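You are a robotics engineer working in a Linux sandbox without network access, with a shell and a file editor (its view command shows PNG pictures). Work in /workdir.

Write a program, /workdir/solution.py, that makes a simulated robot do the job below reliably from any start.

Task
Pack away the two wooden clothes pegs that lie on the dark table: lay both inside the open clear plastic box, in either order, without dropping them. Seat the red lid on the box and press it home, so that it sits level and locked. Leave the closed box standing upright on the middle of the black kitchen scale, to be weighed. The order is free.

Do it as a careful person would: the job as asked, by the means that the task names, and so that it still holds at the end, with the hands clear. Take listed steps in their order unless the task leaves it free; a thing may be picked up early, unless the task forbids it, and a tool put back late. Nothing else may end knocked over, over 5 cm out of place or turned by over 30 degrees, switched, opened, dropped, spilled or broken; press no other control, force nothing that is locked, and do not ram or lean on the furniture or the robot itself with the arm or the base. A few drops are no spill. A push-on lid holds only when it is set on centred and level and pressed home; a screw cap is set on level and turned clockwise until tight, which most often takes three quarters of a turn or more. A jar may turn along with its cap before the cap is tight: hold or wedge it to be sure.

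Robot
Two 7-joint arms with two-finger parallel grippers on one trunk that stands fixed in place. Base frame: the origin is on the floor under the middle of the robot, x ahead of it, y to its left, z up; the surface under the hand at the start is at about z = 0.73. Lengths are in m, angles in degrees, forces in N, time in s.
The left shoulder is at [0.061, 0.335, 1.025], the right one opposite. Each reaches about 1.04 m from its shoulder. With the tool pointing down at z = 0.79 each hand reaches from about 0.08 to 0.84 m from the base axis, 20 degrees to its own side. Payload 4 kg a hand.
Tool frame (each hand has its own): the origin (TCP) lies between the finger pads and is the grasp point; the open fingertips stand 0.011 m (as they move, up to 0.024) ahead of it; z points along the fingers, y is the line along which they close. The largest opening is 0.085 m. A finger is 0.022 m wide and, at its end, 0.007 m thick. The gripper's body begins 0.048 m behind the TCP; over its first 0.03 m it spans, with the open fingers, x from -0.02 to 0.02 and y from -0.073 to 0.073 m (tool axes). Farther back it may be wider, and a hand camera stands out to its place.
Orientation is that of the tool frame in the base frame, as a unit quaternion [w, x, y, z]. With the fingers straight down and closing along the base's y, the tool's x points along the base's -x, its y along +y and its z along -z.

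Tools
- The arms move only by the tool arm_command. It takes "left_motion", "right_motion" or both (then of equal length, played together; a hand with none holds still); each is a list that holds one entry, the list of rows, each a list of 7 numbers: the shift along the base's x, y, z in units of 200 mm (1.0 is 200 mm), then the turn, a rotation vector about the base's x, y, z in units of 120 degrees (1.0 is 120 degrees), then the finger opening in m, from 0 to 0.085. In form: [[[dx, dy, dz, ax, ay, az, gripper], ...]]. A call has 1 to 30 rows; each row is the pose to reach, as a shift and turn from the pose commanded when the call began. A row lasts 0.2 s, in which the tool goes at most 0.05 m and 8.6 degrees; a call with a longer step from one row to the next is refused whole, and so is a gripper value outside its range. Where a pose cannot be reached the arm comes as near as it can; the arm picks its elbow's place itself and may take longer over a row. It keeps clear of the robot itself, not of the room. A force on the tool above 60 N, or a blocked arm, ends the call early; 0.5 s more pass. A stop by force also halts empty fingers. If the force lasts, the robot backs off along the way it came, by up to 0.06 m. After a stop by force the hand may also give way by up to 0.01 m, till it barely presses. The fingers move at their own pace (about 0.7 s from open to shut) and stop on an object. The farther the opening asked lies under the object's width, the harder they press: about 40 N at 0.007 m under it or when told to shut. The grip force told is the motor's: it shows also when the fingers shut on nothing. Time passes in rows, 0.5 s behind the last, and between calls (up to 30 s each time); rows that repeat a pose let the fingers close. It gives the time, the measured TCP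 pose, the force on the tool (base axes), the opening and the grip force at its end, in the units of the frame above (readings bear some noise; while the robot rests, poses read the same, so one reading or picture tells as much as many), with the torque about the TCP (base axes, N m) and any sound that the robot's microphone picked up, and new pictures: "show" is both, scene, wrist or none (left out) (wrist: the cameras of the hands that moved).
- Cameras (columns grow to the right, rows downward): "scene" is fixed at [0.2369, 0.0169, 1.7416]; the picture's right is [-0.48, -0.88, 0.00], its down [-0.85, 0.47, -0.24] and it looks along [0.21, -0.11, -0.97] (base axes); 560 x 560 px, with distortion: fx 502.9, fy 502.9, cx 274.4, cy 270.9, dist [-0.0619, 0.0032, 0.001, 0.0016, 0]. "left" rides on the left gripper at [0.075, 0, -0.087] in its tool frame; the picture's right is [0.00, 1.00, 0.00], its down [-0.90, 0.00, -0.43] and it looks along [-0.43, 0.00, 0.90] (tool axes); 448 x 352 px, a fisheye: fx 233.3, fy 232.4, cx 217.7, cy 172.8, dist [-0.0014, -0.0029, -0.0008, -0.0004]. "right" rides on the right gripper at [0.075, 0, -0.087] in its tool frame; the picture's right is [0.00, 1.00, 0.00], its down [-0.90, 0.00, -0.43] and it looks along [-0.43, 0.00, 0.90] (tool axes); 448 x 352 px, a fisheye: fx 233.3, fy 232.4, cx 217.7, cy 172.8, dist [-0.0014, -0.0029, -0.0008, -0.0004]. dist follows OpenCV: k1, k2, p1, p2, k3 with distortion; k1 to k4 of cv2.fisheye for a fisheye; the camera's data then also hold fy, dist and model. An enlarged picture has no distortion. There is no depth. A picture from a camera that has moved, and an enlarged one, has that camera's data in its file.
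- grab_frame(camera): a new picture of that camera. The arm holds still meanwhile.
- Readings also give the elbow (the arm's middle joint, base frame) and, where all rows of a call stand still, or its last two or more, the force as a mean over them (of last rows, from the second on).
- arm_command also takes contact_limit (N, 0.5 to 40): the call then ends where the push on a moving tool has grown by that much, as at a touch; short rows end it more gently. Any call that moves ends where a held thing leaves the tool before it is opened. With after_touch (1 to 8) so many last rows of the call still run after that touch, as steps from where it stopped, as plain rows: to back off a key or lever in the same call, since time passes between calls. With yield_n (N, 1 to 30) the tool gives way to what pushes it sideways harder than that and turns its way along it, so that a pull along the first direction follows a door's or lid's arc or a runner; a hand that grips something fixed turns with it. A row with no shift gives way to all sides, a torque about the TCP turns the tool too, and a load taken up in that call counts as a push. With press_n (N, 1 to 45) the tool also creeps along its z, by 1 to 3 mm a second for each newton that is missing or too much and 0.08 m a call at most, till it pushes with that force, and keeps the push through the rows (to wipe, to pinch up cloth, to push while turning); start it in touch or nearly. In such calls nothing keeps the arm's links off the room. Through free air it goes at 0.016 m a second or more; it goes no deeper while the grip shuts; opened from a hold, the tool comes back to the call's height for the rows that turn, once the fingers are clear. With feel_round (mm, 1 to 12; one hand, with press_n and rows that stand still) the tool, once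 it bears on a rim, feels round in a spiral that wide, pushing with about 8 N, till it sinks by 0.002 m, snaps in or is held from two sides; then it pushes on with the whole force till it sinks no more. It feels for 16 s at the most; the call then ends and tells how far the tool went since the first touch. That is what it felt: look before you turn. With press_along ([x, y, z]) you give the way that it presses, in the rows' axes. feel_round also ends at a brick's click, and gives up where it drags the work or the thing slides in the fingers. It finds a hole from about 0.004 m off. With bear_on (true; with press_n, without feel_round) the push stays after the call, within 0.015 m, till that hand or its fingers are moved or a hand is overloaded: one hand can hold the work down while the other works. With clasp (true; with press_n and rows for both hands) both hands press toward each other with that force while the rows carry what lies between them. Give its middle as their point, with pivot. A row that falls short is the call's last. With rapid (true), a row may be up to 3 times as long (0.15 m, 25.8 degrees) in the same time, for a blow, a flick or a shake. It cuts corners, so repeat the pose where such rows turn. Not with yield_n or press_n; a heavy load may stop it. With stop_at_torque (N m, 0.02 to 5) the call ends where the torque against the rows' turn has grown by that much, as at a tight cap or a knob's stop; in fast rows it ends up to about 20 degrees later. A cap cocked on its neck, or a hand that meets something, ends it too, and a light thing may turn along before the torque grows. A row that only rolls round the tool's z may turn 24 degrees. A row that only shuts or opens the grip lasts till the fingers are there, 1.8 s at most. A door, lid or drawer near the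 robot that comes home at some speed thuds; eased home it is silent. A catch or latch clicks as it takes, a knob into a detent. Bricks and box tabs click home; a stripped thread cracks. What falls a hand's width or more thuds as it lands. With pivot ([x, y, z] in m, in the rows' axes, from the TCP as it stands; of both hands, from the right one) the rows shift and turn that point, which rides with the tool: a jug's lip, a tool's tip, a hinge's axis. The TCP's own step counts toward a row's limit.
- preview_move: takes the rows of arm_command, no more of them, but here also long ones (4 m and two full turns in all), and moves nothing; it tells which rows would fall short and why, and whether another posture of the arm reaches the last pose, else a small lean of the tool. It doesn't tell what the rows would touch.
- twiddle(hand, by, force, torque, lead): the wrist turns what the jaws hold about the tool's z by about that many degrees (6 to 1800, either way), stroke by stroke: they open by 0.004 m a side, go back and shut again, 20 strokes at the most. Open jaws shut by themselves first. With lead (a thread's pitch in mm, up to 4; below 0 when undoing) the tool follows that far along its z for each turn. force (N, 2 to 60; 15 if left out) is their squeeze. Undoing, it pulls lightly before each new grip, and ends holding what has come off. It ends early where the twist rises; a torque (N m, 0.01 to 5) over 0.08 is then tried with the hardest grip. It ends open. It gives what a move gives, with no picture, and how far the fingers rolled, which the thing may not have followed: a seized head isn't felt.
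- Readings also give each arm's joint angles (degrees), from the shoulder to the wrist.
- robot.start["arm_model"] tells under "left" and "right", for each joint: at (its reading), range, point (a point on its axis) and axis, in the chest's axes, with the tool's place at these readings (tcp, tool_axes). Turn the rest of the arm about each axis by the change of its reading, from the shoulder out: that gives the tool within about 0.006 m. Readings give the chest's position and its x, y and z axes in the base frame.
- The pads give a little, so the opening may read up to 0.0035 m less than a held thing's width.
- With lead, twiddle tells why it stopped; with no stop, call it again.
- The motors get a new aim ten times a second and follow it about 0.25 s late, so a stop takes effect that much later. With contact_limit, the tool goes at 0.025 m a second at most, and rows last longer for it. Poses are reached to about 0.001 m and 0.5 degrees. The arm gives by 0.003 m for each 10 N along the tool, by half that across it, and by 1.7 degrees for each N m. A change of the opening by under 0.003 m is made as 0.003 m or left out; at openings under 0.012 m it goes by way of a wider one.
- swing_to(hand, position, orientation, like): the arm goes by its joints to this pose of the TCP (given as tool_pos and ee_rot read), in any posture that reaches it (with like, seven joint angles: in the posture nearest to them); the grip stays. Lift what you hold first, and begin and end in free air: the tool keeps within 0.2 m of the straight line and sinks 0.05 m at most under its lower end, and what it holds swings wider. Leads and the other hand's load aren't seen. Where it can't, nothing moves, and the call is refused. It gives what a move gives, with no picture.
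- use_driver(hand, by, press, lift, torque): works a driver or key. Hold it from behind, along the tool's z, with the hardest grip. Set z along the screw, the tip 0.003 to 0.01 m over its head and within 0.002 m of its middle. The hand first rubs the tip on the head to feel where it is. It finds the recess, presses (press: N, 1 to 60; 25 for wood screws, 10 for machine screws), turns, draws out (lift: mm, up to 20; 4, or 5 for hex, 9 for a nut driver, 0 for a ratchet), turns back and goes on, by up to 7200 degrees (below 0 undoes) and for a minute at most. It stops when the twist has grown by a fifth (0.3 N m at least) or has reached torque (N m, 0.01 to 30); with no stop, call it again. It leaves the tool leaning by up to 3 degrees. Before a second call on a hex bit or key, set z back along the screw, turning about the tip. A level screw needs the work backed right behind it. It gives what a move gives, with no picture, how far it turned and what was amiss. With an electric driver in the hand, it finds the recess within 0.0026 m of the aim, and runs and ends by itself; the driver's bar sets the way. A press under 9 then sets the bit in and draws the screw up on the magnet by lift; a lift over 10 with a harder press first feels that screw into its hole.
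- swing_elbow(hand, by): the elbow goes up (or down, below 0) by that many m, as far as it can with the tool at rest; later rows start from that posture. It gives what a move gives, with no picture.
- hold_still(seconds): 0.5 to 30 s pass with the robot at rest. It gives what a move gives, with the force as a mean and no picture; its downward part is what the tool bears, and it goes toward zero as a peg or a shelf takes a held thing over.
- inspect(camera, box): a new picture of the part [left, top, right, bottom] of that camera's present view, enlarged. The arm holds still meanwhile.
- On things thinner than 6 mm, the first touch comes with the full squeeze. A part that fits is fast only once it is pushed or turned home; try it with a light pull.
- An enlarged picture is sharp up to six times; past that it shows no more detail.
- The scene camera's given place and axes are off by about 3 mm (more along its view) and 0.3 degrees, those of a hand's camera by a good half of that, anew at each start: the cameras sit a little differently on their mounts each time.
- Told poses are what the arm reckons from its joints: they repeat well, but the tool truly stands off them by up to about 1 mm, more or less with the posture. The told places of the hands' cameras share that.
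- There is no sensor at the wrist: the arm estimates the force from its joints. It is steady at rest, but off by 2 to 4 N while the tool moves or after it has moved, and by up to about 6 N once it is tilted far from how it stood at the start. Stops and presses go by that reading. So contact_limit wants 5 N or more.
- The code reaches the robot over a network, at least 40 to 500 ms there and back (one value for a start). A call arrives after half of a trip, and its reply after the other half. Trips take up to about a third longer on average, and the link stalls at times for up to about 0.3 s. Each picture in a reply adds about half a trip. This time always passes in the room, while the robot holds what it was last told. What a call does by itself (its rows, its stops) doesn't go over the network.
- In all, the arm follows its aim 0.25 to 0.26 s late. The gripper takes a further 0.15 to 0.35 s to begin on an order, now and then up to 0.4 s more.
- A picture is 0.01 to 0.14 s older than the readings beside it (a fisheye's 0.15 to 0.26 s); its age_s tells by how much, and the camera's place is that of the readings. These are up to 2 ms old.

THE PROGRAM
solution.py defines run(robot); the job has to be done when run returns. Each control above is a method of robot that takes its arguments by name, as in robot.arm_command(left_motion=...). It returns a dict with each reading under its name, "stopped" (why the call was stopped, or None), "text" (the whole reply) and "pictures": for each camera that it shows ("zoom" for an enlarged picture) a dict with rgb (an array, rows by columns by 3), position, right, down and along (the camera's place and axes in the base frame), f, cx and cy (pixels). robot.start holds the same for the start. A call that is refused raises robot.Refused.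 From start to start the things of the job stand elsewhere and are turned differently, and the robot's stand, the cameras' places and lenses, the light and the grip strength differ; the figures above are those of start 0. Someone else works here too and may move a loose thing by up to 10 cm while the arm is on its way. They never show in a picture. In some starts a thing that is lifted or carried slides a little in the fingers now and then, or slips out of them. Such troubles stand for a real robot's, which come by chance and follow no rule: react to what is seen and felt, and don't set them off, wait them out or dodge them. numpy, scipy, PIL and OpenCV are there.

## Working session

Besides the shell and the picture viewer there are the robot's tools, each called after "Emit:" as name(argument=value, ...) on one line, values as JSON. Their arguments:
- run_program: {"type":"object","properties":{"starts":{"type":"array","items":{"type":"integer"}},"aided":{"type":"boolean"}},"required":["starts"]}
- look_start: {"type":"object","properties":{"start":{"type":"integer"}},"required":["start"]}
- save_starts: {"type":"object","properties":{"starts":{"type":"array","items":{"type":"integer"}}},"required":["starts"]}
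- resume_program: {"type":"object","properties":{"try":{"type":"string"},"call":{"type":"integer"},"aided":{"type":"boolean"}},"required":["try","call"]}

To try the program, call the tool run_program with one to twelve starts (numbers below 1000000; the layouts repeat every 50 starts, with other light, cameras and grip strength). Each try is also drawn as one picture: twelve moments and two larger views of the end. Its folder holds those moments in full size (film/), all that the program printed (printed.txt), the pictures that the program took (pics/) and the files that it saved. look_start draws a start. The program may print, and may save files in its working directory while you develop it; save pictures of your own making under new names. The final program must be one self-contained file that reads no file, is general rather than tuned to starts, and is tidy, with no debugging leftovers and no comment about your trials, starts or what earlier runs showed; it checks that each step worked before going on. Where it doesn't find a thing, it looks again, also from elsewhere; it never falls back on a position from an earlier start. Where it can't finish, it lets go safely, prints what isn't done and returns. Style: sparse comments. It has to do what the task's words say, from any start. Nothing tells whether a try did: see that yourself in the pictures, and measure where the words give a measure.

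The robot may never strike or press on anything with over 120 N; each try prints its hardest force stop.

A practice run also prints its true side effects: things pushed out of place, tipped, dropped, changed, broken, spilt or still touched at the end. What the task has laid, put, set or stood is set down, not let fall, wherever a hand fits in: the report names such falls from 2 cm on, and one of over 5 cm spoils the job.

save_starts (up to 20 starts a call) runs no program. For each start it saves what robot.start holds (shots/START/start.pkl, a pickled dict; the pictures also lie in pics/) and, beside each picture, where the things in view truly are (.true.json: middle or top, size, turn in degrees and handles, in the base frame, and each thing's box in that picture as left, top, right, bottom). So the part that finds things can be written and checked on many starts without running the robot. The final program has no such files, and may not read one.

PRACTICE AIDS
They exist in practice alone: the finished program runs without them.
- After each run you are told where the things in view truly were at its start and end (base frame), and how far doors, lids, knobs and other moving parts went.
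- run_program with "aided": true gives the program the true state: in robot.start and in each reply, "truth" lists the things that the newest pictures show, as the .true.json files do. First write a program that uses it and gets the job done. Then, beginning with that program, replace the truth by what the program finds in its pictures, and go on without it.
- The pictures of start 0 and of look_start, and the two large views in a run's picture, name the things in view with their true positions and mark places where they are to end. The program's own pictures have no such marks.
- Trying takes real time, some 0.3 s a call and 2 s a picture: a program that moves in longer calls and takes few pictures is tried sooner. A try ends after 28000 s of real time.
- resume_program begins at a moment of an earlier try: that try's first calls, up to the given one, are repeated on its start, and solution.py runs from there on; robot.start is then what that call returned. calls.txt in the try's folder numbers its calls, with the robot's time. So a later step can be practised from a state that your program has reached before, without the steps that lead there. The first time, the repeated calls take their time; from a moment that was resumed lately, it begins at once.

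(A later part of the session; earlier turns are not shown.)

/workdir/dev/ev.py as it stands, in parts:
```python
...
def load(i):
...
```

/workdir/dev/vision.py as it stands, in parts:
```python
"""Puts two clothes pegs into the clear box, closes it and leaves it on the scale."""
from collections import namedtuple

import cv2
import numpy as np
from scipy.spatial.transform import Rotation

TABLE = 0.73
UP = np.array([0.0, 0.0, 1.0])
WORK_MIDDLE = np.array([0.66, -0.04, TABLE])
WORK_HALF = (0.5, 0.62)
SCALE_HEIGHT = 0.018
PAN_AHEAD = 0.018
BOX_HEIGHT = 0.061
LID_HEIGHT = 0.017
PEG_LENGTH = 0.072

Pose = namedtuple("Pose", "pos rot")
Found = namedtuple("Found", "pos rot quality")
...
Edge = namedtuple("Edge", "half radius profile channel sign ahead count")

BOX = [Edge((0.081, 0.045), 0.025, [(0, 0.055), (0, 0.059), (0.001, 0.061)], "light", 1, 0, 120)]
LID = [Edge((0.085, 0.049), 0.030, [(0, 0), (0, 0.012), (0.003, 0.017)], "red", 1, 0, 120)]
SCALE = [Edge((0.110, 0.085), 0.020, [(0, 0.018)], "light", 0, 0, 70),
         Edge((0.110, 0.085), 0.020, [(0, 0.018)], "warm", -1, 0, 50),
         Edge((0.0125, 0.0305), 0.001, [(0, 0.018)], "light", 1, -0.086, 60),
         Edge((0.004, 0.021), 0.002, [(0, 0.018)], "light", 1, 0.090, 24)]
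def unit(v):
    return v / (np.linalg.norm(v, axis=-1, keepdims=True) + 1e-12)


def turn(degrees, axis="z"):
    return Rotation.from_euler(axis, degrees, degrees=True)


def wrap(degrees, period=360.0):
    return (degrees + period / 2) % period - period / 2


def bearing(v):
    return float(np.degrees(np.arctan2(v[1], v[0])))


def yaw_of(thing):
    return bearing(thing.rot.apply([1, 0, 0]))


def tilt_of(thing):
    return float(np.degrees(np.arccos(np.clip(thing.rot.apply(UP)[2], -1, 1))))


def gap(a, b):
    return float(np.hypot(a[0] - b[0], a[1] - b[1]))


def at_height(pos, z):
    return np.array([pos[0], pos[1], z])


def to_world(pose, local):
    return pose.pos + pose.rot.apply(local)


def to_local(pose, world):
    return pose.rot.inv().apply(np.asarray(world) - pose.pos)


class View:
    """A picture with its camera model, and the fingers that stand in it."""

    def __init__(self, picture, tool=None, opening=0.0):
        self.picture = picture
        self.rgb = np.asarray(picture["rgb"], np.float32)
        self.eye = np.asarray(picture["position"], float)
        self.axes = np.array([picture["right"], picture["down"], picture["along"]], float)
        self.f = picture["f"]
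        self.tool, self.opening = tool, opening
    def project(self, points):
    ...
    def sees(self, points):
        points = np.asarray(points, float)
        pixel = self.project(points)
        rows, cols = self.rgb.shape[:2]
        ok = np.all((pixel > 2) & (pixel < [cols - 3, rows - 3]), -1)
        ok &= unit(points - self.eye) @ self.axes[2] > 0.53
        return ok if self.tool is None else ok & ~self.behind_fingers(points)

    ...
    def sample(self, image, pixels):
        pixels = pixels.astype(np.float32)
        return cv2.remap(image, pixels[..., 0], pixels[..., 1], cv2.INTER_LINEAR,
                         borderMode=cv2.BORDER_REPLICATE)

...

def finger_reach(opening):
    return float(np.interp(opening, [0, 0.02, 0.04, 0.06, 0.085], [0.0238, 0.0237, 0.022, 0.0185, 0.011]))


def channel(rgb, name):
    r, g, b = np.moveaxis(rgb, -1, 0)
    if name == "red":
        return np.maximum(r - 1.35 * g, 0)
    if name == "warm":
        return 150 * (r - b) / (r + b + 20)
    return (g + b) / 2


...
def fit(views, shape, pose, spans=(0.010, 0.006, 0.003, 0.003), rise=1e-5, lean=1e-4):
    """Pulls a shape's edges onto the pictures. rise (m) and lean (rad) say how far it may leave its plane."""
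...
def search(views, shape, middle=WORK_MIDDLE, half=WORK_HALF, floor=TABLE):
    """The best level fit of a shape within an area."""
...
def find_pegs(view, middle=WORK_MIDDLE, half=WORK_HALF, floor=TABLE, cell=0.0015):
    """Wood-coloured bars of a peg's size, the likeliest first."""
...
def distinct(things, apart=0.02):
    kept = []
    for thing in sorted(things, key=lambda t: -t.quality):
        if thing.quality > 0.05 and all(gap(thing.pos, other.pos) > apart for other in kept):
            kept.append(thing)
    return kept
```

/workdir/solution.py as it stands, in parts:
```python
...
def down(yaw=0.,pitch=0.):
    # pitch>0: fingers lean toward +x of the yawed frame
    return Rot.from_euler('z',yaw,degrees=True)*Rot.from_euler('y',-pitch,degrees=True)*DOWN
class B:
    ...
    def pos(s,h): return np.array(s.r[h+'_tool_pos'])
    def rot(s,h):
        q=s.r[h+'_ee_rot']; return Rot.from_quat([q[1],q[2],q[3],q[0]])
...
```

```bash
cd /workdir/dev && python3 - <<'E'
s=open('vision.py').read()
s=s.replace('''BOX = [Edge((0.081, 0.045), 0.025, [(0, 0.055), (0, 0.059), (0.001, 0.061)], "light", 1, 0, 120)]
LID = [Edge((0.085, 0.049), 0.030, [(0, 0), (0, 0.012), (0.003, 0.017)], "red", 1, 0, 120)]''',
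'''BOX = [Edge((0.081, 0.045), 0.026, [(0, 0.059), (0, 0.061)], "light", 1, 0, 120)]
LID = [Edge((0.0843, 0.0487), 0.030, [(0.001, 0), (0, 0.0137), (0.0002, 0.017)], "red", 1, 0, 120)]''')
s=s.replace('''class View:
''','''def compose(outer, inner):
    return Pose(to_world(outer, inner.pos), outer.rot * inner.rot)


def relative(outer, pose):
    return Pose(to_local(outer, pose.pos), outer.rot.inv() * pose.rot)


def raised(pose, by):
    return Pose(pose.pos + by * UP, pose.rot)


class View:
''')
open('vision.py','w').write(s)
E
cat > motion.py <<'E'


OPEN = 0.085
HAND_LENGTH = 0.31
ARM_SPAN = (0.27, 0.712)
TRAVEL = TABLE + 0.2


class Setback(Exception):
    """A step did not work out."""


def hand_turn(yaw, pitch=0.0, roll=0.0):
    """Fingers down and camera toward yaw; pitch leans the fingers toward the camera's side."""
    return Rotation.from_euler("ZYX", [yaw, -pitch, 180 + roll], degrees=True)


class Arm:
    def __init__(self, robot, name, side):
        self.robot, self.name, self.side = robot, name, side
        self.shoulder = np.array([0.061, 0.335 * side, 1.025])
        self.rest = Pose(np.array([0.30, 0.04 + 0.46 * side, 1.05]), hand_turn(0))
        self.reply = robot.start
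        self.grip = min(self.width, OPEN)
        self.heard_snap = False

    def read(self, what):
        return np.array(self.reply[f"{self.name}_{what}"], float)

    @property
    def pose(self):
        return Pose(self.read("tool_pos"), Rotation.from_quat(np.roll(self.read("ee_rot"), -1)))

    @property
    def width(self):
        return float(self.read("width"))

    @property
    def holding(self):
        return self.grip == 0 and self.width > 0.003

    def view(self):
        self.reply = self.robot.hold_still(seconds=0.5)
        return View(self.robot.grab_frame(camera=self.name)["pictures"][self.name], self.pose, self.width)

    def wrist(self, pose):
        return to_world(pose, [0, 0, -HAND_LENGTH]) - self.shoulder

    def strain(self, pose):
        """How awkward a pose is for this arm; infinite where it is out of reach."""
        wrist = self.wrist(pose)
        span, twist = np.linalg.norm(wrist), abs(wrap(yaw_of(pose) - bearing(wrist)))
        if not ARM_SPAN[0] < span < ARM_SPAN[1] or twist > 135 or wrist[0] < 0.15:
            return np.inf
        return (twist / 135) ** 2 + max(0, span - 0.68) / 0.04 + max(0, 0.35 - span) / 0.1

    def within_reach(self, pose):
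        wrist = self.wrist(pose)
        excess = np.hypot(*wrist[:2]) - np.sqrt((ARM_SPAN[1] + 0.006) ** 2 - wrist[2] ** 2)
        return Pose(pose.pos - max(excess, 0) * unit(at_height(wrist, 0)), pose.rot)

    def path(self, poses, step):
        """Closely spaced poses, turning the way that keeps the last joint within its range."""
        def numbers(pose, wound=0.0):
            yaw, pitch, roll = pose.rot.as_euler("ZYX", degrees=True)
            middle = bearing(self.wrist(pose)) + wound
            return np.r_[pose.pos, middle + wrap(yaw - middle), -pitch, wrap(roll - 180)]

        stops = [numbers(self.pose, -0.4 * self.side * self.read("joint angles")[6])] + [numbers(p) for p in poses]
        path = []
        for a, b in zip(stops, stops[1:]):
            count = max(np.linalg.norm((b - a)[:3]) / step, np.abs(b - a)[3:].sum() / min(7.5, 1000 * step))
            path += [Pose(v[:3], hand_turn(*v[3:])) for v in np.linspace(a, b, int(count) + 2)[1:]]
        return path

    def command(self, poses, **options):
        start, held = self.pose, self.holding
        rows = [np.r_[(pose.pos - start.pos) / 0.2, (pose.rot * start.rot.inv()).as_rotvec(degrees=True) / 120,
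                      self.grip].tolist() for pose in poses]
        self.reply = self.robot.arm_command(**{f"{self.name}_motion": [rows]}, **options)
        self.heard_snap |= any(line.startswith("heard") and ("snap" in line or "click" in line)
                               for line in self.reply["text"].splitlines())
        if held and not self.holding:
            raise Setback("the fingers hold nothing")
        return self.reply["stopped"]

    def move(self, *poses, step=0.04, **options):
        """Goes through the poses. With a contact limit it tells whether a touch ended the move."""
        path = self.path(poses, step)
        while path:
            part, path = path[:22], path[22:]
            stopped = self.command(part, **options)
            if stopped and "contact_limit" in options:
                return True
            if stopped or np.linalg.norm(self.pose.pos - part[-1].pos) > 0.008:
                raise Setback(stopped or f"the {self.name} hand fell short of its aim")
        return False

    def creep(self, pose, step=0.005):
        """Goes slowly to a pose where nothing should be in the way."""
        touched = self.move(pose, step=step, contact_limit=8)
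        if touched and np.linalg.norm(self.pose.pos - pose.pos) > 0.002:
            raise Setback(f"the {self.name} hand met something")

    def touch_down(self, pose):
        """Lowers the hand until it bears on something; tells how far above the pose that was."""
        touched = False
        if self.pose.pos[2] > pose.pos[2] + 0.014:
            touched = self.move(raised(pose, 0.008), step=0.003, contact_limit=6)
        if not touched and not self.move(raised(pose, -0.01), step=0.0012, contact_limit=5):
            raise Setback(f"the {self.name} hand found nothing to bear on")
        return self.pose.pos[2] - pose.pos[2]

    def set_grip(self, opening):
        self.grip = float(np.clip(opening, 0, OPEN))
        self.command([self.pose] * 3)

    def rise(self, by):
        self.command(self.path([self.within_reach(raised(self.pose, by))], 0.02))

    def travel(self, pose, height=TRAVEL):
        """Up, across and down."""
        ends = [raised(end, max(0, height - end.pos[2])) for end in (self.pose, pose)]
        self.move(*map(self.within_reach, ends + [pose]))

    def park(self):
        if np.linalg.norm(self.pose.pos - self.rest.pos) > 0.02:
            self.travel(self.rest)
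E
cat > job.py <<'E'


PEG_COUNT = 2
PEG_SLANT = 48
PEG_SPOTS = (-0.018, 0.018)
LID_SEAT = 0.052
HOVER = 0.11
SURE = 0.6
MAX_SETBACKS = 12

# hold is the hand's pose in the thing's frame, goal is where the thing is to go.
Plan = namedtuple("Plan", "cost arm hold opening goal")


def covers(thing, shape, pos, margin=0.0):
    return bool(np.all(np.abs(to_local(thing, pos)[:2]) < np.array(shape[0].half) + margin))


def facing(found, former):
    """Of a symmetric thing's two poses, the one nearer to its former pose."""
    flipped = abs(wrap(yaw_of(found) - yaw_of(former))) > 90
    return found._replace(rot=found.rot * turn(180 * flipped))


def hand_points(opening):
    """Points on the fingers, their links, the camera and the wrist, in the tool frame."""
    half, tip = opening / 2, finger_reach(opening)
    slices = [(tip - 0.004, 0.011, half + 0.007), (0, 0.011, half + 0.013), (-0.02, 0.015, half + 0.027),
              (-0.04, 0.02, 0.05 + 0.55 * half), (-0.06, 0.02, 0.06 + 0.3 * half), (-0.08, 0.02, 0.065)]
    points = [(a * x, b * y, z) for z, x, y in slices for a in (-1, 1) for b in (-1, -0.75, 0.75, 1)]
    points += [(x, y, z) for x in (0.035, 0.055, 0.075, 0.095) for y in (-0.017, 0.017) for z in (-0.075, -0.1)]
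    points += [turn(a).apply([0.045, 0, -z]) for a in range(0, 360, 45) for z in (0.11, 0.15, 0.2, 0.25)]
    return np.array(points)


def rim_hold(outward, distance, height, flip, pitch=0, lean=0):
    """The hand astride a rim, in its thing's frame; lean tips the fingers toward the middle."""
    return Pose(turn(outward).apply([distance, 0, height]), turn(outward) * turn(lean, "y") * hand_turn(flip, pitch))


def peg_hold(yaw, pitch, width):
    sin, cos = np.sin(np.radians(pitch)), np.cos(np.radians(pitch))
    return Pose(turn(yaw).apply([-0.012 * sin, 0, 0.002 + finger_reach(width) * cos + 0.011 * sin]),
                hand_turn(yaw, pitch))


def peg_bed(box, spot, flip):
    return compose(box, Pose([spot, 0, 0.005], turn(PEG_SLANT + flip)))


class Job:
    def __init__(self, robot):
        self.robot = robot
        self.arms = [Arm(robot, "left", 1), Arm(robot, "right", -1)]
        pictures = robot.start["pictures"]
        self.overviews = [View(pictures["scene"])] + [View(pictures[a.name], a.pose, a.width) for a in self.arms]
        self.scale = self.box = self.lid = self.taken_at = None
        self.pegs, self.tried = [], []
        self.packed = 0
        self.covered = self.locked = self.checked = False

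    # Seeing

    def outlooks(self):
        """Views of the table: first with the hands parked, then from above its parts."""
        for arm in self.arms:
            arm.park()
        yield View(self.robot.grab_frame(camera="scene")["pictures"]["scene"])
        for arm in self.arms:
            for x, y, pitch in ((0.42, 0.16, 10), (0.76, 0.16, 35), (0.62, -0.04, 20)):
                arm.travel(Pose(np.array([x, y * arm.side - 0.04, TABLE + 0.27]), hand_turn(0, pitch)))
                yield arm.view()
            arm.park()

    def survey(self):
        """Finds the things anew, looking from further places as long as one is missing."""
        views = []
        for view in self.outlooks():
            views.append(view)
            missing = self.take_stock(views)
            if not missing:
                return
        if missing != "a peg":
            raise Setback(f"{missing} is not in sight")

    def take_stock(self, views):
        """Updates where the things are and names the first one that is missing."""
        self.scale = search(views, SCALE)
        if self.scale.quality < 0.45:
            return "the scale"
        floors = [TABLE] + (self.packed == PEG_COUNT) * [TABLE + LID_SEAT]
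        self.lid = max((self.locate(views, LID, floor) for floor in floors), key=lambda lid: lid.quality)
        self.covered = self.lid.quality > SURE and self.lid.pos[2] > TABLE + 0.04
        if self.covered:
            self.box, self.pegs = raised(self.lid, -LID_SEAT), []
            return None
        self.box = self.locate(views, BOX, TABLE)
        if self.box.quality < SURE:
            return "the box"
        self.pegs = [peg for peg in distinct([peg for view in views for peg in self.pegs_in(view)], 0.025)
                     if peg.quality > 0.35 and not covers(self.box, BOX, peg.pos, -0.008)
                     and not covers(self.lid, LID, peg.pos, 0.005)]
        if len(self.pegs) + self.packed < PEG_COUNT:
            return "a peg"
        return "the lid" if self.packed == PEG_COUNT and self.lid.quality < SURE else None

    def locate(self, views, shape, floor, middle=WORK_MIDDLE, half=WORK_HALF):
        """A shape at a height over the table, or as high over the scale."""
        low = search(views, shape, middle, half, floor)
        high = search(views, shape, self.scale.pos, (0.13, 0.13), floor + SCALE_HEIGHT)
        return high if covers(self.scale, SCALE, high.pos) and high.quality > min(low.quality, SURE) else low

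    def pegs_in(self, view, middle=WORK_MIDDLE, half=WORK_HALF, cell=0.0015):
        low = find_pegs(view, middle, half, TABLE, cell)
        high = find_pegs(view, self.scale.pos, (0.15, 0.15), TABLE + SCALE_HEIGHT)
        return ([peg for peg in low if not covers(self.scale, SCALE, peg.pos)]
                + [peg for peg in high if covers(self.scale, SCALE, peg.pos)])

    def sight(self, view, shape, thing):
        """The pose of a thing that should be about where it was; no shape stands for a peg."""
        if shape is None:
            pegs = [peg for peg in find_pegs(view, thing.pos, (0.08, 0.08), thing.pos[2], 0.0008) if peg.quality > 0.2]
            found = min(pegs, key=lambda peg: gap(peg.pos, thing.pos), default=None)
        elif shape is SCALE:
            found = search([view], shape, thing.pos, (0.025, 0.025))
            found = found if found.quality > 0.35 else None
        else:
            guesses = [thing, search([view], shape, thing.pos, (0.025, 0.025), thing.pos[2])]
            found = max((fit([view], shape, guess, rise=0.01, lean=0.1) for guess in guesses), key=lambda f: f.quality)
            found = found if found.quality > SURE else None
        if found is None or gap(found.pos, thing.pos) > 0.03:
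            raise Setback("a thing is not where it was")
        return facing(found, thing)

    def sight_resting(self, view, shape, thing):
        """As sight, but on its level support unless the picture says otherwise."""
        found = self.sight(view, shape, thing)
        if shape is None or tilt_of(found) > 4 or abs(found.pos[2] - thing.pos[2]) > 0.005:
            return found
        return fit([view], shape, Pose(at_height(found.pos, thing.pos[2]), turn(yaw_of(found))), (0.005, 0.003, 0.003))

    # Planning

    def clash(self, points):
        """How badly points reach into the known things or into anything else seen on the table."""
        cost = 0.0
        for thing, shape in ((self.scale, SCALE), (self.box, BOX), (self.lid, LID)):
            local = to_local(thing, points)
            depth = np.minimum((shape[0].half - np.abs(local[:, :2])).min(1), shape[0].profile[-1][1] - local[:, 2])
            cost += 2 * (max(0, depth.max() + 0.012) / 0.012) ** 2
        clear = np.all([np.linalg.norm(points - peg.pos, axis=1) > 0.04 for peg in self.pegs], 0)
        return cost + float(np.sort(clutter(self.overviews, points) * clear)[-6:].sum())

    def cheapest(self, plans, thing):
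        """The best plan, with a handicap on grasps that were tried at this place before."""
        def cost(plan):
            pose = compose(thing, plan.hold)
            return plan.cost + 0.5 * sum(gap(pose.pos, old.pos) < 0.02 and abs(wrap(yaw_of(pose) - yaw_of(old))) < 10
                                         for old in self.tried)

        plans = [plan for plan in plans if np.isfinite(plan.cost)]
        if not plans:
            raise Setback("no hand reaches there")
        plan = min(plans, key=cost)
        self.tried.append(compose(thing, plan.hold))
        return plan

    def pan(self):
        return compose(self.scale, Pose([PAN_AHEAD, 0, SCALE_HEIGHT], turn(0)))

    def box_plans(self):
        for arm, outward, flip, pitch, yaw in product(self.arms, (0, 90, 180, 270), (-90, 90),
                                                      (0, 10, 20, 30, 45), (0, 90, 180, 270)):
            short = outward % 180 == 0
            hold = rim_hold(outward, 0.0785 if short else 0.0425, BOX_HEIGHT, flip, pitch, 5)
            goal = compose(self.pan(), Pose(np.zeros(3), turn(yaw)))
            cost = arm.strain(compose(self.box, hold)) + arm.strain(compose(goal, hold))
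            cost += pitch / 15 + short + (yaw % 180 > 0) + abs(wrap(yaw_of(goal) - yaw_of(self.box))) / 180
            yield Plan(cost, arm, hold, 0.04, goal)

    def lid_plans(self):
        for arm, outward, flip, pitch, yaw in product(self.arms, (90, 270), (-90, 90), (0, 15), (0, 180)):
            hold = rim_hold(outward, 0.043, 0.0375, flip, pitch)
            goal = compose(self.box, Pose(LID_SEAT * UP, turn(yaw)))
            cost = sum(arm.strain(compose(pose, hold)) for pose in (self.lid, goal, beside(goal, hold)))
            cost += pitch / 5 + abs(wrap(yaw_of(goal) - yaw_of(self.lid))) / 90 + 4 * gap(beside(goal, hold).pos, self.lid.pos)
            yield Plan(cost, arm, hold, 0.035, goal)

    def packing_strain(self, arm):
        return min(max(arm.strain(compose(peg_bed(self.box, spot, flip), peg_hold(0, 0, 0.012))) for spot in PEG_SPOTS)
                   for flip in (0, 180))

    def peg_plans(self, peg):
        """Upright grasps across the peg go straight to the box; the others fetch it nearer first."""
        for arm, flip, skew in product(self.arms, (0, 180), (0, -15, 15, -30, 30, -45, 45, 90)):
            width = PEG_LENGTH if skew == 90 else 0.012
            opening = min(0.04 + abs(skew) * 0.0005, OPEN)
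            for pitch in range(0, 66, 5):
                hold = peg_hold(flip + skew, pitch, width)
                pose = compose(peg, hold)
                if np.isfinite(arm.strain(pose)):
                    direct = pitch == 0 and abs(skew) < 20 and np.isfinite(self.packing_strain(arm))
                    cost = arm.strain(pose) + self.clash(to_world(pose, hand_points(opening)))
                    cost += pitch / 20 + min(abs(skew), 50) / 25 + 2 * (not direct)
                    yield Plan(cost, arm, hold, opening, self.box if direct else None)
                    if arm.strain(pose) < 0.3 or pitch == 0:
                        break

    def relay_plans(self, arm, peg, hold):
        """Free places on the table from which the peg can go into the box with an upright hand."""
        ring = [turn(a).apply([r, 0, 0.008]) for a in range(0, 360, 30) for r in (0.03, 0.065)]
        for x, y in product(np.arange(0.44, 0.78, 0.04), np.arange(-0.32, 0.3, 0.04)):
            spot = np.array([x, y, TABLE])
            swing = wrap(bearing(spot - arm.shoulder) - bearing(peg.pos - arm.shoulder))
            goal = Pose(spot, turn(swing) * peg.rot)
            pose = compose(goal, hold)
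            packers = [a for a in self.arms if 0.35 < gap(spot, a.shoulder) < 0.67 and np.isfinite(self.packing_strain(a))]
            if packers and np.isfinite(arm.strain(pose)):
                ends = [to_world(end, hand_points(0.04)) for end in (compose(peg, hold), pose)]
                points = np.vstack([spot + ring, ends[1], (ends[0] + ends[1]) / 2 + 0.04 * UP])
                yield Plan(arm.strain(pose) + self.clash(points) + 4 * gap(spot, peg.pos), arm, hold, 0, goal)

    # Handling

    def call(self, arm, pose):
        """Brings one hand to a pose, with the other one out of its way."""
        for other in self.arms:
            if other is not arm:
                other.park()
        arm.travel(pose)

    def take(self, plan, shape, thing):
        """Grips a thing, looking at it again at each stage of the way down."""
        arm = plan.arm
        arm.grip = plan.opening
        self.call(arm, raised(compose(thing, plan.hold), HOVER))
        self.overviews.append(arm.view())
        thing = self.sight_resting(self.overviews[-1], shape, thing)
        arm.creep(raised(compose(thing, plan.hold), 0.035))
        thing = self.sight_resting(arm.view(), shape, thing)
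        pose = compose(thing, plan.hold)
        if gap(pose.pos, arm.pose.pos) > 0.004:
            arm.creep(raised(pose, 0.035))
        if shape is LID:
            if abs(arm.touch_down(raised(pose, -0.002))) > 0.004:
                raise Setback("the fingers did not come down in the lid's recess")
            arm.rise(0.0015)
        else:
            arm.creep(pose, 0.003)
        seen = self.sight_resting(arm.view(), shape, thing)
        if gap(seen.pos, thing.pos) > 0.007:
            raise Setback("a thing has moved from under the hand")
        self.taken_at = arm.pose
        arm.set_grip(0)
        return seen

    def let_go(self, arm, clearance=0.02):
        arm.set_grip(max(arm.width + clearance, 0.016))
        arm.rise(0.07)

    def recover(self):
        """Puts back what a hand still holds, and lifts the hands."""
        for arm in self.arms:
            if arm.holding:
                with suppress(Setback, self.robot.Refused):
                    arm.rise(0.02)
                    height = TABLE + 0.14 if gap(arm.pose.pos, self.taken_at.pos) > 0.02 else TABLE
                    arm.travel(raised(self.taken_at, 0.03), height)
                    arm.touch_down(self.taken_at)
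            with suppress(Setback, self.robot.Refused):
                if arm.holding:
                    self.let_go(arm)
                elif arm.pose.pos[2] < TRAVEL:
                    arm.rise(0.05)

    # The steps

    def place_box(self):
        plan = self.cheapest(self.box_plans(), self.box)
        arm = plan.arm
        box = self.take(plan, BOX, self.box)
        over = compose(raised(plan.goal, 0.016), plan.hold)
        arm.move(Pose(at_height(arm.pose.pos, max(over.pos[2], arm.pose.pos[2] + 0.01)), arm.pose.rot), step=0.012)
        arm.move(over, step=0.025)
        view = arm.view()
        box = self.sight(view, BOX, raised(plan.goal, 0.016))
        on_pan = relative(self.pan(), plan.goal)
        self.scale = self.sight(view, SCALE, self.scale)
        pose = compose(compose(self.pan(), on_pan), relative(box, arm.pose))
        arm.move(raised(pose, 0.012), step=0.01)
        if arm.touch_down(pose) > 0.009:
            raise Setback("the box came down on something")
        self.let_go(arm)

    def pack_peg(self):
        peg = self.pegs[0]
        plan = self.cheapest(self.peg_plans(peg), peg)
        arm = plan.arm
        peg = self.take(plan, None, peg)
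        if plan.goal is None:
            pose = compose(min(self.relay_plans(arm, peg, plan.hold), key=lambda p: p.cost).goal, plan.hold)
            arm.move(raised(arm.pose, 0.04), raised(pose, 0.04), step=0.02)
            if arm.touch_down(pose) > 0.008:
                raise Setback("the peg came down on something")
            self.let_go(arm)
            return
        hold = peg_hold(0, 0, 0.012)
        spot = PEG_SPOTS[self.packed]
        self.box = facing(self.box, self.scale)
        flip = min((0, 180), key=lambda f: arm.strain(compose(peg_bed(self.box, spot, f), hold)))
        over = raised(compose(peg_bed(self.box, spot, flip), hold), 0.075)
        arm.travel(over, TABLE + 0.13)
        self.box = self.sight_resting(arm.view(), BOX, self.box)
        pose = compose(peg_bed(self.box, spot, flip), hold)
        arm.move(raised(pose, 0.065), step=0.01)
        if arm.touch_down(pose) > 0.014:
            raise Setback("the peg did not reach the box's floor")
        self.let_go(arm, 0.005)
        self.count_pegs(arm)

    def count_pegs(self, arm=None):
        arm, view = self.look_down_on(self.box, arm)
        self.box = self.sight_resting(view, BOX, self.box)
        self.packed = min(PEG_COUNT, round(wood_area(view, self.box) / PEG_AREA))

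    def look_down_on(self, thing, arm=None):
        arm = arm or min(self.arms, key=lambda a: gap(a.shoulder, thing.pos))
        ahead = bearing(thing.pos - arm.shoulder)
        yaw = ahead + wrap(yaw_of(thing) + 90 - ahead, 180)
        arm.grip = OPEN
        self.call(arm, Pose(at_height(thing.pos, TRAVEL) - turn(yaw).apply([0.05, 0, 0]), hand_turn(yaw)))
        return arm, arm.view()

    def seat_lid(self):
        plan = self.cheapest(self.lid_plans(), self.lid)
        arm = plan.arm
        self.take(plan, LID, self.lid)
        waiting = beside(plan.goal, plan.hold)
        pose = compose(waiting, plan.hold)
        arm.move(Pose(at_height(arm.pose.pos, pose.pos[2]), arm.pose.rot), pose, step=0.02)
        view = arm.view()
        hold = relative(self.sight(view, LID, waiting), arm.pose)
        self.box = self.sight_resting(view, BOX, self.box)
        seat = facing(raised(self.box, LID_SEAT), plan.goal)
        arm.move(compose(raised(seat, 0.02), hold), step=0.02)
        arm.heard_snap = False
        way = [compose(compose(seat, pose), hold) for pose in hooking(np.sign(hold.pos[1]))]
        arm.move(*way, step=0.002, contact_limit=8)
        if arm.touch_down(compose(seat, hold)) > 0.003:
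            raise Setback("the lid rests on the rim")
        self.let_go(arm)

    def press_lid(self):
        arm, view = self.look_down_on(self.lid)
        self.lid = self.sight(view, LID, self.lid)
        arm.grip = 0.0001
        pose = Pose(to_world(self.lid, [0, 0, 0.037]), arm.pose.rot)
        arm.move(raised(pose, 0.03))
        arm.touch_down(pose)
        arm.command([arm.pose] * 15, press_n=25)
        arm.rise(0.06)
        self.locked = any(arm.heard_snap for arm in self.arms)
        if not self.locked:
            raise Setback("the lid did not snap home")

    def check(self):
        _, view = self.look_down_on(self.lid)
        self.lid = self.sight(view, LID, self.lid)
        self.checked = True

    def next_step(self):
        if self.covered and not self.locked:
            return self.press_lid
        if gap(self.box.pos, self.pan().pos) > 0.015:
            return self.place_box
        if self.covered:
            return None if self.checked else self.check
        if self.packed < PEG_COUNT:
            return self.pack_peg if self.pegs else self.count_pegs
        return self.seat_lid

    def finish(self):
        setbacks = 0
        for _ in range(30):
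            try:
                self.survey()
                step = self.next_step()
                if step is None:
                    return True
                step()
            except (Setback, self.robot.Refused) as trouble:
                print(f"Setback: {trouble}")
                self.recover()
                setbacks += 1
                if setbacks == MAX_SETBACKS:
                    break
        return False


def run(robot):
    job = Job(robot)
    print("Done." if job.finish() else "Not done.")
E
python3 - <<'E'
s=open('/workdir/dev/vision.py').read()
s=s.replace('''from collections import namedtuple
''','''from collections import namedtuple
from contextlib import suppress
from functools import cached_property
from itertools import product
''')
s=s.replace('''PEG_LENGTH = 0.072
''','''PEG_LENGTH = 0.072
PEG_AREA = 0.00085
''')
s=s.replace('''

def finger_reach(opening):''','''
    @cached_property
    def bright(self):
        """Per pixel, from 0 to 1: how clearly it stands out from the dark table."""
        _, rgb, seen = self.plan(WORK_MIDDLE, (0.3, 0.5), TABLE, 0.01)
        table = np.median(rgb[seen].max(-1)) if seen.any() else 60
        return np.clip(cv2.GaussianBlur(self.rgb[..., 1:].max(-1), (0, 0), 1.5) / table - 1.3, 0, 1).astype(np.float32)


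def finger_reach(opening):''')
s=s.replace('''    r, g, b = np.moveaxis(rgb, -1, 0)
    wood = np.clip(np.minimum(r - 1.2 * b, 2.5 * (g - 1.05 * b)), 0, None)
''','''    r, g, b = np.moveaxis(rgb, -1, 0)
    wood = channel(rgb, "wood")
''')
s=s.replace('''    if name == "warm":''','''    if name == "wood":
        return np.maximum(np.minimum(r - 1.2 * b, 2.5 * (g - 1.05 * b)), 0)
    if name == "warm":''')
s+='''

def wood_area(view, box, cell=0.001):
    grid, rgb, seen = view.plan(box.pos, (0.08, 0.08), box.pos[2] + 0.012, cell)
    wood = channel(rgb, "wood") * seen
    wood = wood[np.all(np.abs(to_local(box, grid.reshape(-1, 3))[:, :2]) < (0.07, 0.036), 1).reshape(seen.shape)]
    return float(np.sum(wood > max(18, 0.4 * np.percentile(wood, 98)))) * cell ** 2


def clutter(views, points):
    """How likely each point lies within something bright, as far as the views agree."""
    odds = sum(view.sees(points) * (3 * view.sample(view.bright, view.project(points[None]))[0] - 1.5) for view in views)
    return 1 / (1 + np.exp(1.5 - odds))
'''
open('/workdir/dev/vision.py','w').write(s)
E
cat > debug.py <<'E'


# ---- dev only
import pickle, time, traceback
np.set_printoptions(precision=4, suppress=True, linewidth=200)
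LOG = open("log.txt", "w")
STATE = {"n": 0, "v": 0, "truth": []}
def log(*a): print(*a, file=LOG, flush=True)
def fmt(t):
    if t is None: return "None"
    return f"{np.round(t.pos,4)} y{yaw_of(t):.1f} t{tilt_of(t):.1f}" + (f" q{t.quality:.2f}" if hasattr(t, "quality") else "")
class Spy:
    def __init__(s, robot): s._r = robot; s.start = robot.start; s.Refused = robot.Refused
    def __getattr__(s, name):
        def call(**kw):
            r = getattr(s._r, name)(**kw); STATE["n"] += 1
            if name == "arm_command":
                h = "left" if "left_motion" in kw else "right"
                extra = [l[:150] for l in r["text"].split("\n") if not l.startswith(("left_", "right_", "chest", "time_s", "left joints", "right joints"))]
                e = Rotation.from_quat(np.roll(r[h + "_ee_rot"], -1)).as_euler("ZYX", degrees=True)
                log(f"  #{STATE['n']} t{r['time_s']} {h[0]} n{len(kw[h+'_motion'][0])} {r[h+'_tool_pos']} [{e[0]:.1f} {-e[1]:.1f} {wrap(e[2]-180):.1f}] F{np.round(r[h+'_force']).astype(int)} w{r[h+'_width']} J{np.round(r[h+'_joint angles']).astype(int)}", *extra)
            t = r.get("truth")
            if t and name == "grab_frame":
                t = t.get("things", t) if isinstance(t, dict) else t
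                STATE["truth"] = t
                log("     TRUE", *[f"{x['name'][-3:]}{x['centre']} y{x['yaw']} t{x['tilt']}" for x in t if x["name"] in ("lid", "kit box", "clothes peg")])
            return r
        return call
_vi = View.__init__
def _init(s, picture, tool=None, opening=0.0):
    _vi(s, picture, tool, opening); s.n = STATE["v"]; STATE["v"] += 1
    pickle.dump((picture, None if tool is None else (tool.pos, tool.rot.as_quat()), opening, STATE["truth"]), open(f"v{s.n:02d}.pkl", "wb"))
View.__init__ = _init
NAMES = {id(BOX): "box", id(LID): "lid", id(SCALE): "scale", id(None): "peg"}
def _wrap(name, before=None, after=None):
    f = getattr(Job, name)
    def g(s, *a, **k):
        if before: before(s, *a, **k)
        r = f(s, *a, **k)
        if after: after(s, r, *a, **k)
        return r
    g.__name__ = name
    setattr(Job, name, g)
_wrap("sight", lambda s, v, sh, t: log(f"   sight v{v.n} {NAMES[id(sh)]} from {fmt(t)}"), lambda s, r, v, sh, t: log(f"      -> {fmt(r)}"))
_wrap("sight_resting", None, lambda s, r, v, sh, t: sh and log(f"      => {fmt(r)}"))
_wrap("take_stock", None, lambda s, r, vs: log(f" stock v{vs[-1].n} miss={r} scale {fmt(s.scale)} box {fmt(s.box)} lid {fmt(s.lid)} pegs", [fmt(p) for p in s.pegs], "packed", s.packed))
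_wrap("cheapest", None, lambda s, r, p, t: log(f"  plan {r.arm.name} cost {r.cost:.2f} hold {r.hold.pos} {r.hold.rot.as_euler('ZYX',degrees=True).round()} open {r.opening} goal {fmt(r.goal)}"))
_wrap("next_step", None, lambda s, r: log("STEP", r and r.__name__))
_wrap("recover", lambda s: log("SETBACK", traceback.format_exc().strip().split("\n")[-1]))
_wa = wood_area
def wood_area(v, b):
    r = _wa(v, b); log(f"   wood v{v.n} {r}"); return r
MAX_SETBACKS = 4
_run = run
def run(robot):
    t0 = time.process_time()
    try: _run(Spy(robot))
    except Exception: log(traceback.format_exc()); print(traceback.format_exc()[-600:])
    log("cpu", time.process_time() - t0)
E
cat > build.sh <<'E'
#!/bin/bash
cd /workdir/dev && cat vision.py motion.py job.py > core.py && cat core.py "$@" > ../solution.py && python3 -m pyflakes core.py 2>/dev/null; python3 -c "import core"
E
chmod +x build.sh && ./build.sh debug.py
cat > plan_test.py <<'E'
import pickle,sys,time
from core import *
np.set_printoptions(precision=3,suppress=True)
class R: pass
for i in eval(sys.argv[1]):
    r=R(); r.start=pickle.load(open(f'/workdir/shots/{i}/start.pkl','rb'))
    j=Job(r); t0=time.time(); m=j.take_stock(j.overviews); o=f'{i} {m} {time.time()-t0:.0f}s'
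    d=lambda p:f'{p.arm.name[0]} c{p.cost:.1f} {p.hold.rot.as_euler("ZYX",degrees=True).round()[:2].astype(int)}'
    p=j.cheapest(j.box_plans(),j.box); o+=f' box {d(p)} g{yaw_of(p.goal):.0f}'
    j.box=p.goal
    for peg in j.pegs:
        try:
            p=j.cheapest(j.peg_plans(peg),peg); o+=f' | {peg.pos[:2].round(2)} {d(p)}'
            if p.goal is None:
                q=min(j.relay_plans(p.arm,peg,p.hold),key=lambda p:p.cost); o+=f' ->{q.goal.pos[:2]} c{q.cost:.1f}'
        except Exception as e: o+=f' | {peg.pos[:2].round(2)} {e}'
    p=j.cheapest(j.lid_plans(),j.lid); o+=f' | lid {d(p)} {time.time()-t0:.0f}s'
    print(o,flush=True)
E
(python3 plan_test.py "range(0,50,2)" > p0.txt 2>&1 &  python3 plan_test.py "range(1,50,2)" > p1.txt 2>&1; wait); sort -n p0.txt p1.txt
```

```text
                                                                            ^^^^^^
                                                                            ^^^^^^
                              ^^^^^
                              ^^^^^
    cost = sum(arm.strain(compose(pose, hold)) for pose in (self.lid, goal, beside(goal, hold)))
    cost = sum(arm.strain(compose(pose, hold)) for pose in (self.lid, goal, beside(goal, hold)))
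    p=j.cheapest(j.lid_plans(),j.lid); o+=f' | lid {d(p)} {time.time()-t0:.0f}s'
    p=j.cheapest(j.lid_plans(),j.lid); o+=f' | lid {d(p)} {time.time()-t0:.0f}s'
    plans = [plan for plan in plans if np.isfinite(plan.cost)]
    plans = [plan for plan in plans if np.isfinite(plan.cost)]
  File "/workdir/dev/core.py", line 638, in cheapest
  File "/workdir/dev/core.py", line 638, in cheapest
  File "/workdir/dev/core.py", line 662, in lid_plans
  File "/workdir/dev/core.py", line 662, in lid_plans
  File "/workdir/dev/plan_test.py", line 17, in <module>
  File "/workdir/dev/plan_test.py", line 17, in <module>
NameError: name 'beside' is not defined
NameError: name 'beside' is not defined
Traceback (most recent call last):
Traceback (most recent call last):
```

```bash
cd /workdir/dev && python3 - <<'E'
s=open('job.py').read()
s=s.replace('''

class Job:''','''

def beside(seat, hold):
    """Where the lid waits, so that the hand's camera has both it and the box in view."""
    return compose(seat, Pose([0, -0.108 * np.sign(hold.pos[1]), 0.022], turn(0)))


def hooking(side):
    """Lid poses relative to its seat: one long side dips behind the rim, draws the box square and hinges down."""
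    hinge = np.array([0, 0.046 * side, 0])
    for out, height, tilt in ((0.005, 0.014, 9), (0.005, 0.0052, 9), (-0.004, 0.0052, 9),
                              (-0.0032, 0.0052, 9), (-0.0032, 0.004, 0)):
        rot = turn(-tilt * side, "x")
        yield Pose(hinge + [0, out * side, height] - rot.apply(hinge), rot)


class Job:''')
s=s.replace('''if arm.touch_down(compose(seat, hold)) > 0.003:''','''if arm.touch_down(raised(way[-1], -0.004)) > 0.003:''')
open('job.py','w').write(s)
E
./build.sh debug.py; (python3 plan_test.py "range(0,50,2)" > p0.txt 2>&1 &  python3 plan_test.py "range(1,50,2)" > p1.txt 2>&1; wait); sort -n p0.txt p1.txt | tr -s ' '
```

```text
0 None 8s box l c0.3 [180 0] g180 | [ 0.73 -0.18] r c0.8 [0 0] | [ 0.79 -0.02] r c3.6 [ 0 -20] ->[ 0.64 -0. ] c1.0 | lid r c1.0 [0 0] 8s
1 None 8s box r c0.4 [0 0] g-1 | [ 0.59 -0.38] r c2.1 [180 0] | [ 0.36 -0.09] r c2.0 [0 0] | lid l c0.8 [0 0] 9s
2 None 9s box l c0.7 [180 0] g180 | [ 0.72 -0.01] r c3.8 [180 -15] ->[ 0.68 -0.12] c1.8 | [ 0.95 -0.03] r c7.2 [ 90 -55] ->[ 0.68 -0.16] c1.7 | lid r c1.3 [0 0] 10s
3 None 8s box l c0.2 [180 0] g179 | [0.62 0.02] l c0.4 [0 0] | [ 0.61 -0.29] r c0.3 [0 0] | lid l c0.6 [0 0] 8s
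4 None 8s box l c0.6 [180 0] g180 | [ 0.59 -0.24] r c0.9 [0 0] | [0.84 0.05] r c5.2 [ 0 -45] ->[ 0.68 -0.08] c1.2 | lid l c0.8 [0 0] 8s
5 None 8s box r c1.0 [180 0] g179 | [0.76 0.02] l c6.0 [ 0 -15] ->[ 0.64 -0.12] c1.1 | [ 0.82 -0.22] r c5.3 [150 -25] ->[ 0.72 -0.24] c1.2 | lid r c1.1 [0 0] 9s
6 None 8s box r c0.1 [180 0] g-179 | [ 0.51 -0.04] l c0.8 [0 0] | [0.7 0.01] r c2.9 [ 0 -10] ->[ 0.64 -0. ] c0.8 | lid l c0.9 [0 0] 9s
7 None 9s box r c0.2 [0 0] g0 | [ 0.8 -0.09] r c5.4 [-30 -30] ->[ 0.68 -0.08] c1.2 | [ 0.52 -0.07] r c0.2 [180 0] | lid r c1.7 [0 0] 10s
8 None 9s box r c0.4 [0 0] g-1 | [ 0.65 -0.2 ] r c2.4 [180 0] | [ 0.77 -0.19] r c3.2 [ 0 -10] ->[ 0.72 -0.32] c1.6 | lid l c1.2 [0 0] 10s
9 None 9s box r c0.7 [0 0] g0 | [ 0.65 -0.09] r c2.9 [0 0] | [ 0.81 -0.08] r c4.4 [ 0 -25] ->[ 0.68 -0.16] c1.1 | lid l c0.8 [0 0] 10s
10 None 9s box r c0.6 [0 0] g-1 | [ 0.62 -0.11] r c0.3 [0 0] | [ 0.58 -0.22] r c1.0 [180 0] | [0.34 0.31] r c3.6 [180 0] | lid l c1.1 [0 0] 9s
11 None 8s box r c1.2 [180 0] g-180 | [ 0.68 -0.14] r c0.5 [0 0] | [0.97 0.12] l c7.7 [ 0 -45] ->[ 0.68 -0.08] c4.4 | lid l c0.7 [0 0] 9s
12 None 7s box r c0.5 [180 0] g180 | [ 0.57 -0.24] r c0.6 [0 0] | [0.75 0.07] r c3.6 [ 0 -25] ->[ 0.68 -0.16] c1.3 | lid l c0.9 [0 0] 8s
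13 None 7s box r c0.2 [0 0] g0 | [0.64 0.08] l c1.2 [0 0] | [0.82 0.05] r c4.6 [ 0 -30] ->[ 0.64 -0.04] c1.4 | lid l c1.0 [0 0] 8s
14 None 8s box l c0.7 [180 0] g180 | [0.87 0.06] r c6.0 [ 0 -45] ->[ 0.68 -0.08] c1.4 | [ 0.59 -0.35] r c1.5 [0 0] | lid l c1.0 [180 0] 9s
15 None 8s box r c0.1 [0 0] g-0 | [ 0.58 -0.33] r c0.3 [0 0] | [ 0.65 -0.22] r c0.6 [0 0] | lid l c0.7 [0 0] 8s
16 None 8s box r c0.8 [0 0] g0 | [ 0.92 -0.15] r c6.3 [ 45 -40] ->[ 0.72 -0.24] c1.2 | [ 0.59 -0.41] r c0.7 [0 0] | lid r c1.2 [180 0] 8s
17 None 8s box l c0.1 [180 0] g179 | [0.97 0.11] l c7.5 [-30 -60] ->[ 0.68 -0.16] c2.1 | [ 0.99 -0.24] r c5.6 [ 15 -55] ->[ 0.72 -0.24] c1.5 | lid l c1.4 [0 0] 9s
18 None 8s box l c1.0 [-179 -10] g179 | [ 0.93 -0.07] l c6.8 [ 15 -60] ->[ 0.68 -0.16] c4.1 | [ 0.84 -0.25] r c4.1 [ 0 -15] ->[ 0.72 -0.32] c1.4 | lid l c1.3 [0 0] 9s
19 None 9s box r c0.4 [0 0] g0 | [ 0.7 -0.07] r c0.6 [0 0] | [ 0.92 -0.21] r c5.1 [-15 -35] ->[ 0.68 -0.16] c1.5 | lid l c1.4 [0 0] 9s
20 None 8s box r c0.9 [180 0] g179 | [ 0.85 -0.19] r c5.2 [-15 -40] ->[ 0.72 -0.24] c1.1 | [ 0.51 -0.18] r c0.3 [0 0] | lid l c0.7 [0 0] 9s
21 None 8s box l c0.1 [0 0] g-1 | [ 0.86 -0.15] r c4.3 [ 0 -25] ->[ 0.68 -0.32] c1.4 | [ 0.75 -0.25] r c0.6 [0 0] | lid l c1.5 [0 0] 9s
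22 None 7s box r c0.4 [180 0] g179 | [ 0.77 -0.23] r c3.7 [ 0 -5] ->[ 0.72 -0.28] c0.9 | [ 0.81 -0.1 ] r c3.6 [ 0 -20] ->[ 0.68 -0.08] c0.9 | lid l c0.8 [180 0] 8s
23 None 7s box r c0.5 [0 0] g0 | [ 0.87 -0.07] r c5.6 [ 0 -35] ->[ 0.64 -0.08] c1.2 | [ 0.95 -0.26] r c6.6 [ 90 -40] ->[ 0.72 -0.28] c1.3 | lid l c0.8 [180 0] 8s
24 None 8s box r c0.2 [0 0] g-1 | [ 0.97 -0.2 ] r c7.7 [ 90 -45] ->[ 0.72 -0.28] c1.4 | [ 0.81 -0.12] r c5.6 [ 0 -20] ->[ 0.72 -0.24] c1.1 | lid r c1.9 [0 0] 9s
25 None 8s box r c0.8 [0 0] g-0 | [ 0.6 -0.02] l c0.3 [0 0] | [0.63 0.13] l c3.0 [15 0] | lid l c0.9 [180 0] 8s
26 None 7s box r c0.2 [0 0] g0 | [0.98 0.08] l c9.0 [-90 -65] ->[ 0.68 -0.12] c1.8 | [0.89 0.06] r c6.8 [ 90 -50] ->[ 0.68 -0.12] c1.4 | lid l c0.9 [0 0] 8s
27 None 7s box l c0.3 [180 0] g180 | [ 0.92 -0.1 ] r c7.5 [ 90 -40] ->[ 0.68 -0.12] c1.3 | [0.77 0. ] l c5.4 [ 0 -25] ->[ 0.64 -0.08] c1.1 | lid l c0.7 [0 0] 7s
28 None 7s box r c0.5 [0 0] g-1 | [ 0.53 -0.07] r c0.4 [0 0] | [ 0.84 -0.16] r c4.1 [ 0 -25] ->[ 0.68 -0.24] c1.2 | lid r c1.1 [0 0] 7s
29 None 6s box r c0.3 [0 0] g0 | [ 0.69 -0.02] r c2.1 [180 0] | [ 0.72 -0.24] r c0.5 [0 0] | lid l c0.8 [0 0] 6s
30 None 6s box r c0.7 [0 0] g0 | [ 0.78 -0.37] r c3.4 [ 0 -5] ->[ 0.72 -0.28] c1.2 | [ 0.71 -0.19] r c0.7 [0 0] | lid l c1.1 [0 0] 7s
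31 None 7s box r c0.2 [180 0] g180 | [ 0.83 -0.06] l c5.5 [ 0 -35] ->[ 0.64 -0.12] c1.4 | [ 0.65 -0.25] r c1.2 [180 0] | lid r c1.2 [0 0] 7s
32 None 7s box r c0.5 [180 0] g180 | [0.85 0. ] l c6.3 [ 15 -35] ->[ 0.64 -0.16] c1.3 | [ 0.71 -0.19] r c0.6 [180 0] | lid l c1.0 [180 0] 7s
33 None 8s box l c0.3 [180 0] g-180 | [ 0.75 -0.01] l c4.4 [ 0 -15] ->[0.6 0.24] c2.0 | [ 0.68 -0.14] r c1.2 [0 0] | lid l c1.1 [0 0] 8s
34 None 6s box l c0.3 [180 0] g180 | [ 0.82 -0.14] r c5.0 [ 0 -45] ->[ 0.68 -0.12] c1.2 | [ 0.51 -0.39] r c1.0 [180 0] | lid l c0.6 [0 0] 7s
35 None 6s box l c0.5 [180 0] g180 | [0.69 0.05] l c1.0 [0 0] | [ 0.78 -0.07] r c5.3 [135 -15] ->[ 0.64 -0.08] c1.0 | lid l c0.9 [0 0] 6s
36 None 6s box l c0.4 [180 0] g180 | [ 0.56 -0.12] r c0.8 [0 0] | [0.72 0.05] l c5.9 [ 0 -55] ->[ 0.68 -0.08] c1.7 | lid l c0.7 [180 0] 7s
37 None 7s box l c0.5 [180 0] g179 | [0.94 0.02] l c5.7 [ 0 -60] ->[ 0.64 -0.24] c3.8 | [ 0.68 -0.38] r c1.2 [180 0] | lid l c1.2 [0 0] 8s
38 None 6s box l c0.2 [180 0] g-180 | [0.68 0.14] l c2.2 [-165 0] | [ 0.9 -0.01] r c6.5 [135 -45] ->[ 0.68 -0.08] c1.2 | lid r c1.3 [0 0] 6s
39 None 6s box r c0.3 [0 0] g-0 | [ 0.62 -0.24] r c0.3 [0 0] | [ 0.76 -0. ] r c3.9 [ 0 -20] ->[ 0.72 -0.24] c1.3 | lid r c1.4 [0 0] 6s
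40 None 7s box r c0.2 [0 0] g0 | [ 0.57 -0.02] r c0.7 [0 0] | [ 0.71 -0.16] r c0.4 [0 0] | lid l c0.8 [180 0] 7s
41 None 7s box r c0.2 [180 0] g179 | [0.63 0.02] r c0.5 [180 0] | [ 0.61 -0.09] r c0.5 [0 0] | lid l c0.7 [0 0] 7s
42 None 7s box r c0.2 [180 0] g-180 | [ 0.85 -0. ] l c4.7 [ 0 -35] ->[ 0.64 -0.16] c1.3 | [ 0.76 -0.16] r c4.5 [150 -15] ->[ 0.68 -0.2 ] c1.1 | lid l c0.9 [0 0] 8s
43 None 6s box r c0.4 [180 0] g-180 | [ 0.89 -0.23] r c5.3 [-15 -45] ->[ 0.72 -0.28] c1.2 | [ 0.78 -0.16] r c4.6 [ 30 -15] ->[ 0.68 -0.2 ] c1.2 | lid l c1.0 [180 0] 7s
44 None 7s box r c0.1 [180 0] g-180 | [ 0.59 -0.02] l c0.3 [0 0] | [ 0.39 -0.25] r c1.0 [0 0] | lid l c0.8 [0 0] 7s
45 None 8s box r c0.6 [0 0] g0 | [0.7 0.1] l c1.9 [0 0] | [ 0.79 -0.24] r c3.5 [ 0 -20] ->[ 0.68 -0.32] c1.2 | lid r c1.0 [0 0] 8s
46 None 8s box r c0.2 [180 0] g180 | [ 0.55 -0.08] r c0.8 [0 0] | [ 0.79 -0.17] r c5.2 [-90 -10] ->[ 0.72 -0.24] c1.2 | lid l c1.1 [0 0] 9s
47 None 7s box l c0.1 [0 0] g-1 | [0.91 0.02] l c7.6 [ 0 -45] ->[ 0.52 -0.12] c2.5 | [ 0.96 -0.19] r c6.9 [-30 -60] ->[ 0.56 -0.08] c3.2 | lid l c1.0 [0 0] 8s
48 None 7s box r c0.4 [0 0] g-0 | [ 0.78 -0.04] r c4.5 [ 0 -25] ->[ 0.68 -0.16] c1.2 | [ 0.58 -0.35] r c1.2 [180 0] | lid l c1.1 [0 0] 7s
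49 None 7s box r c0.2 [0 0] g-1 | [ 0.7 -0.19] r c0.3 [0 0] | [ 0.74 -0.28] r c0.3 [0 0] | lid r c1.7 [0 0] 7s
```

```bash
cd /workdir/dev && python3 - <<'E'
s=open('motion.py').read()
s=s.replace('''        return (twist / 135) ** 2 + max(0, span - 0.68) / 0.04 + max(0, 0.35 - span) / 0.1''','''        across = max(0, -self.side * pose.pos[1] - 0.05)
        return (twist / 135) ** 2 + max(0, span - 0.68) / 0.04 + max(0, 0.35 - span) / 0.1 + across / 0.08''')
open('motion.py','w').write(s)
E
./build.sh debug.py
```

```text
(no output)
```

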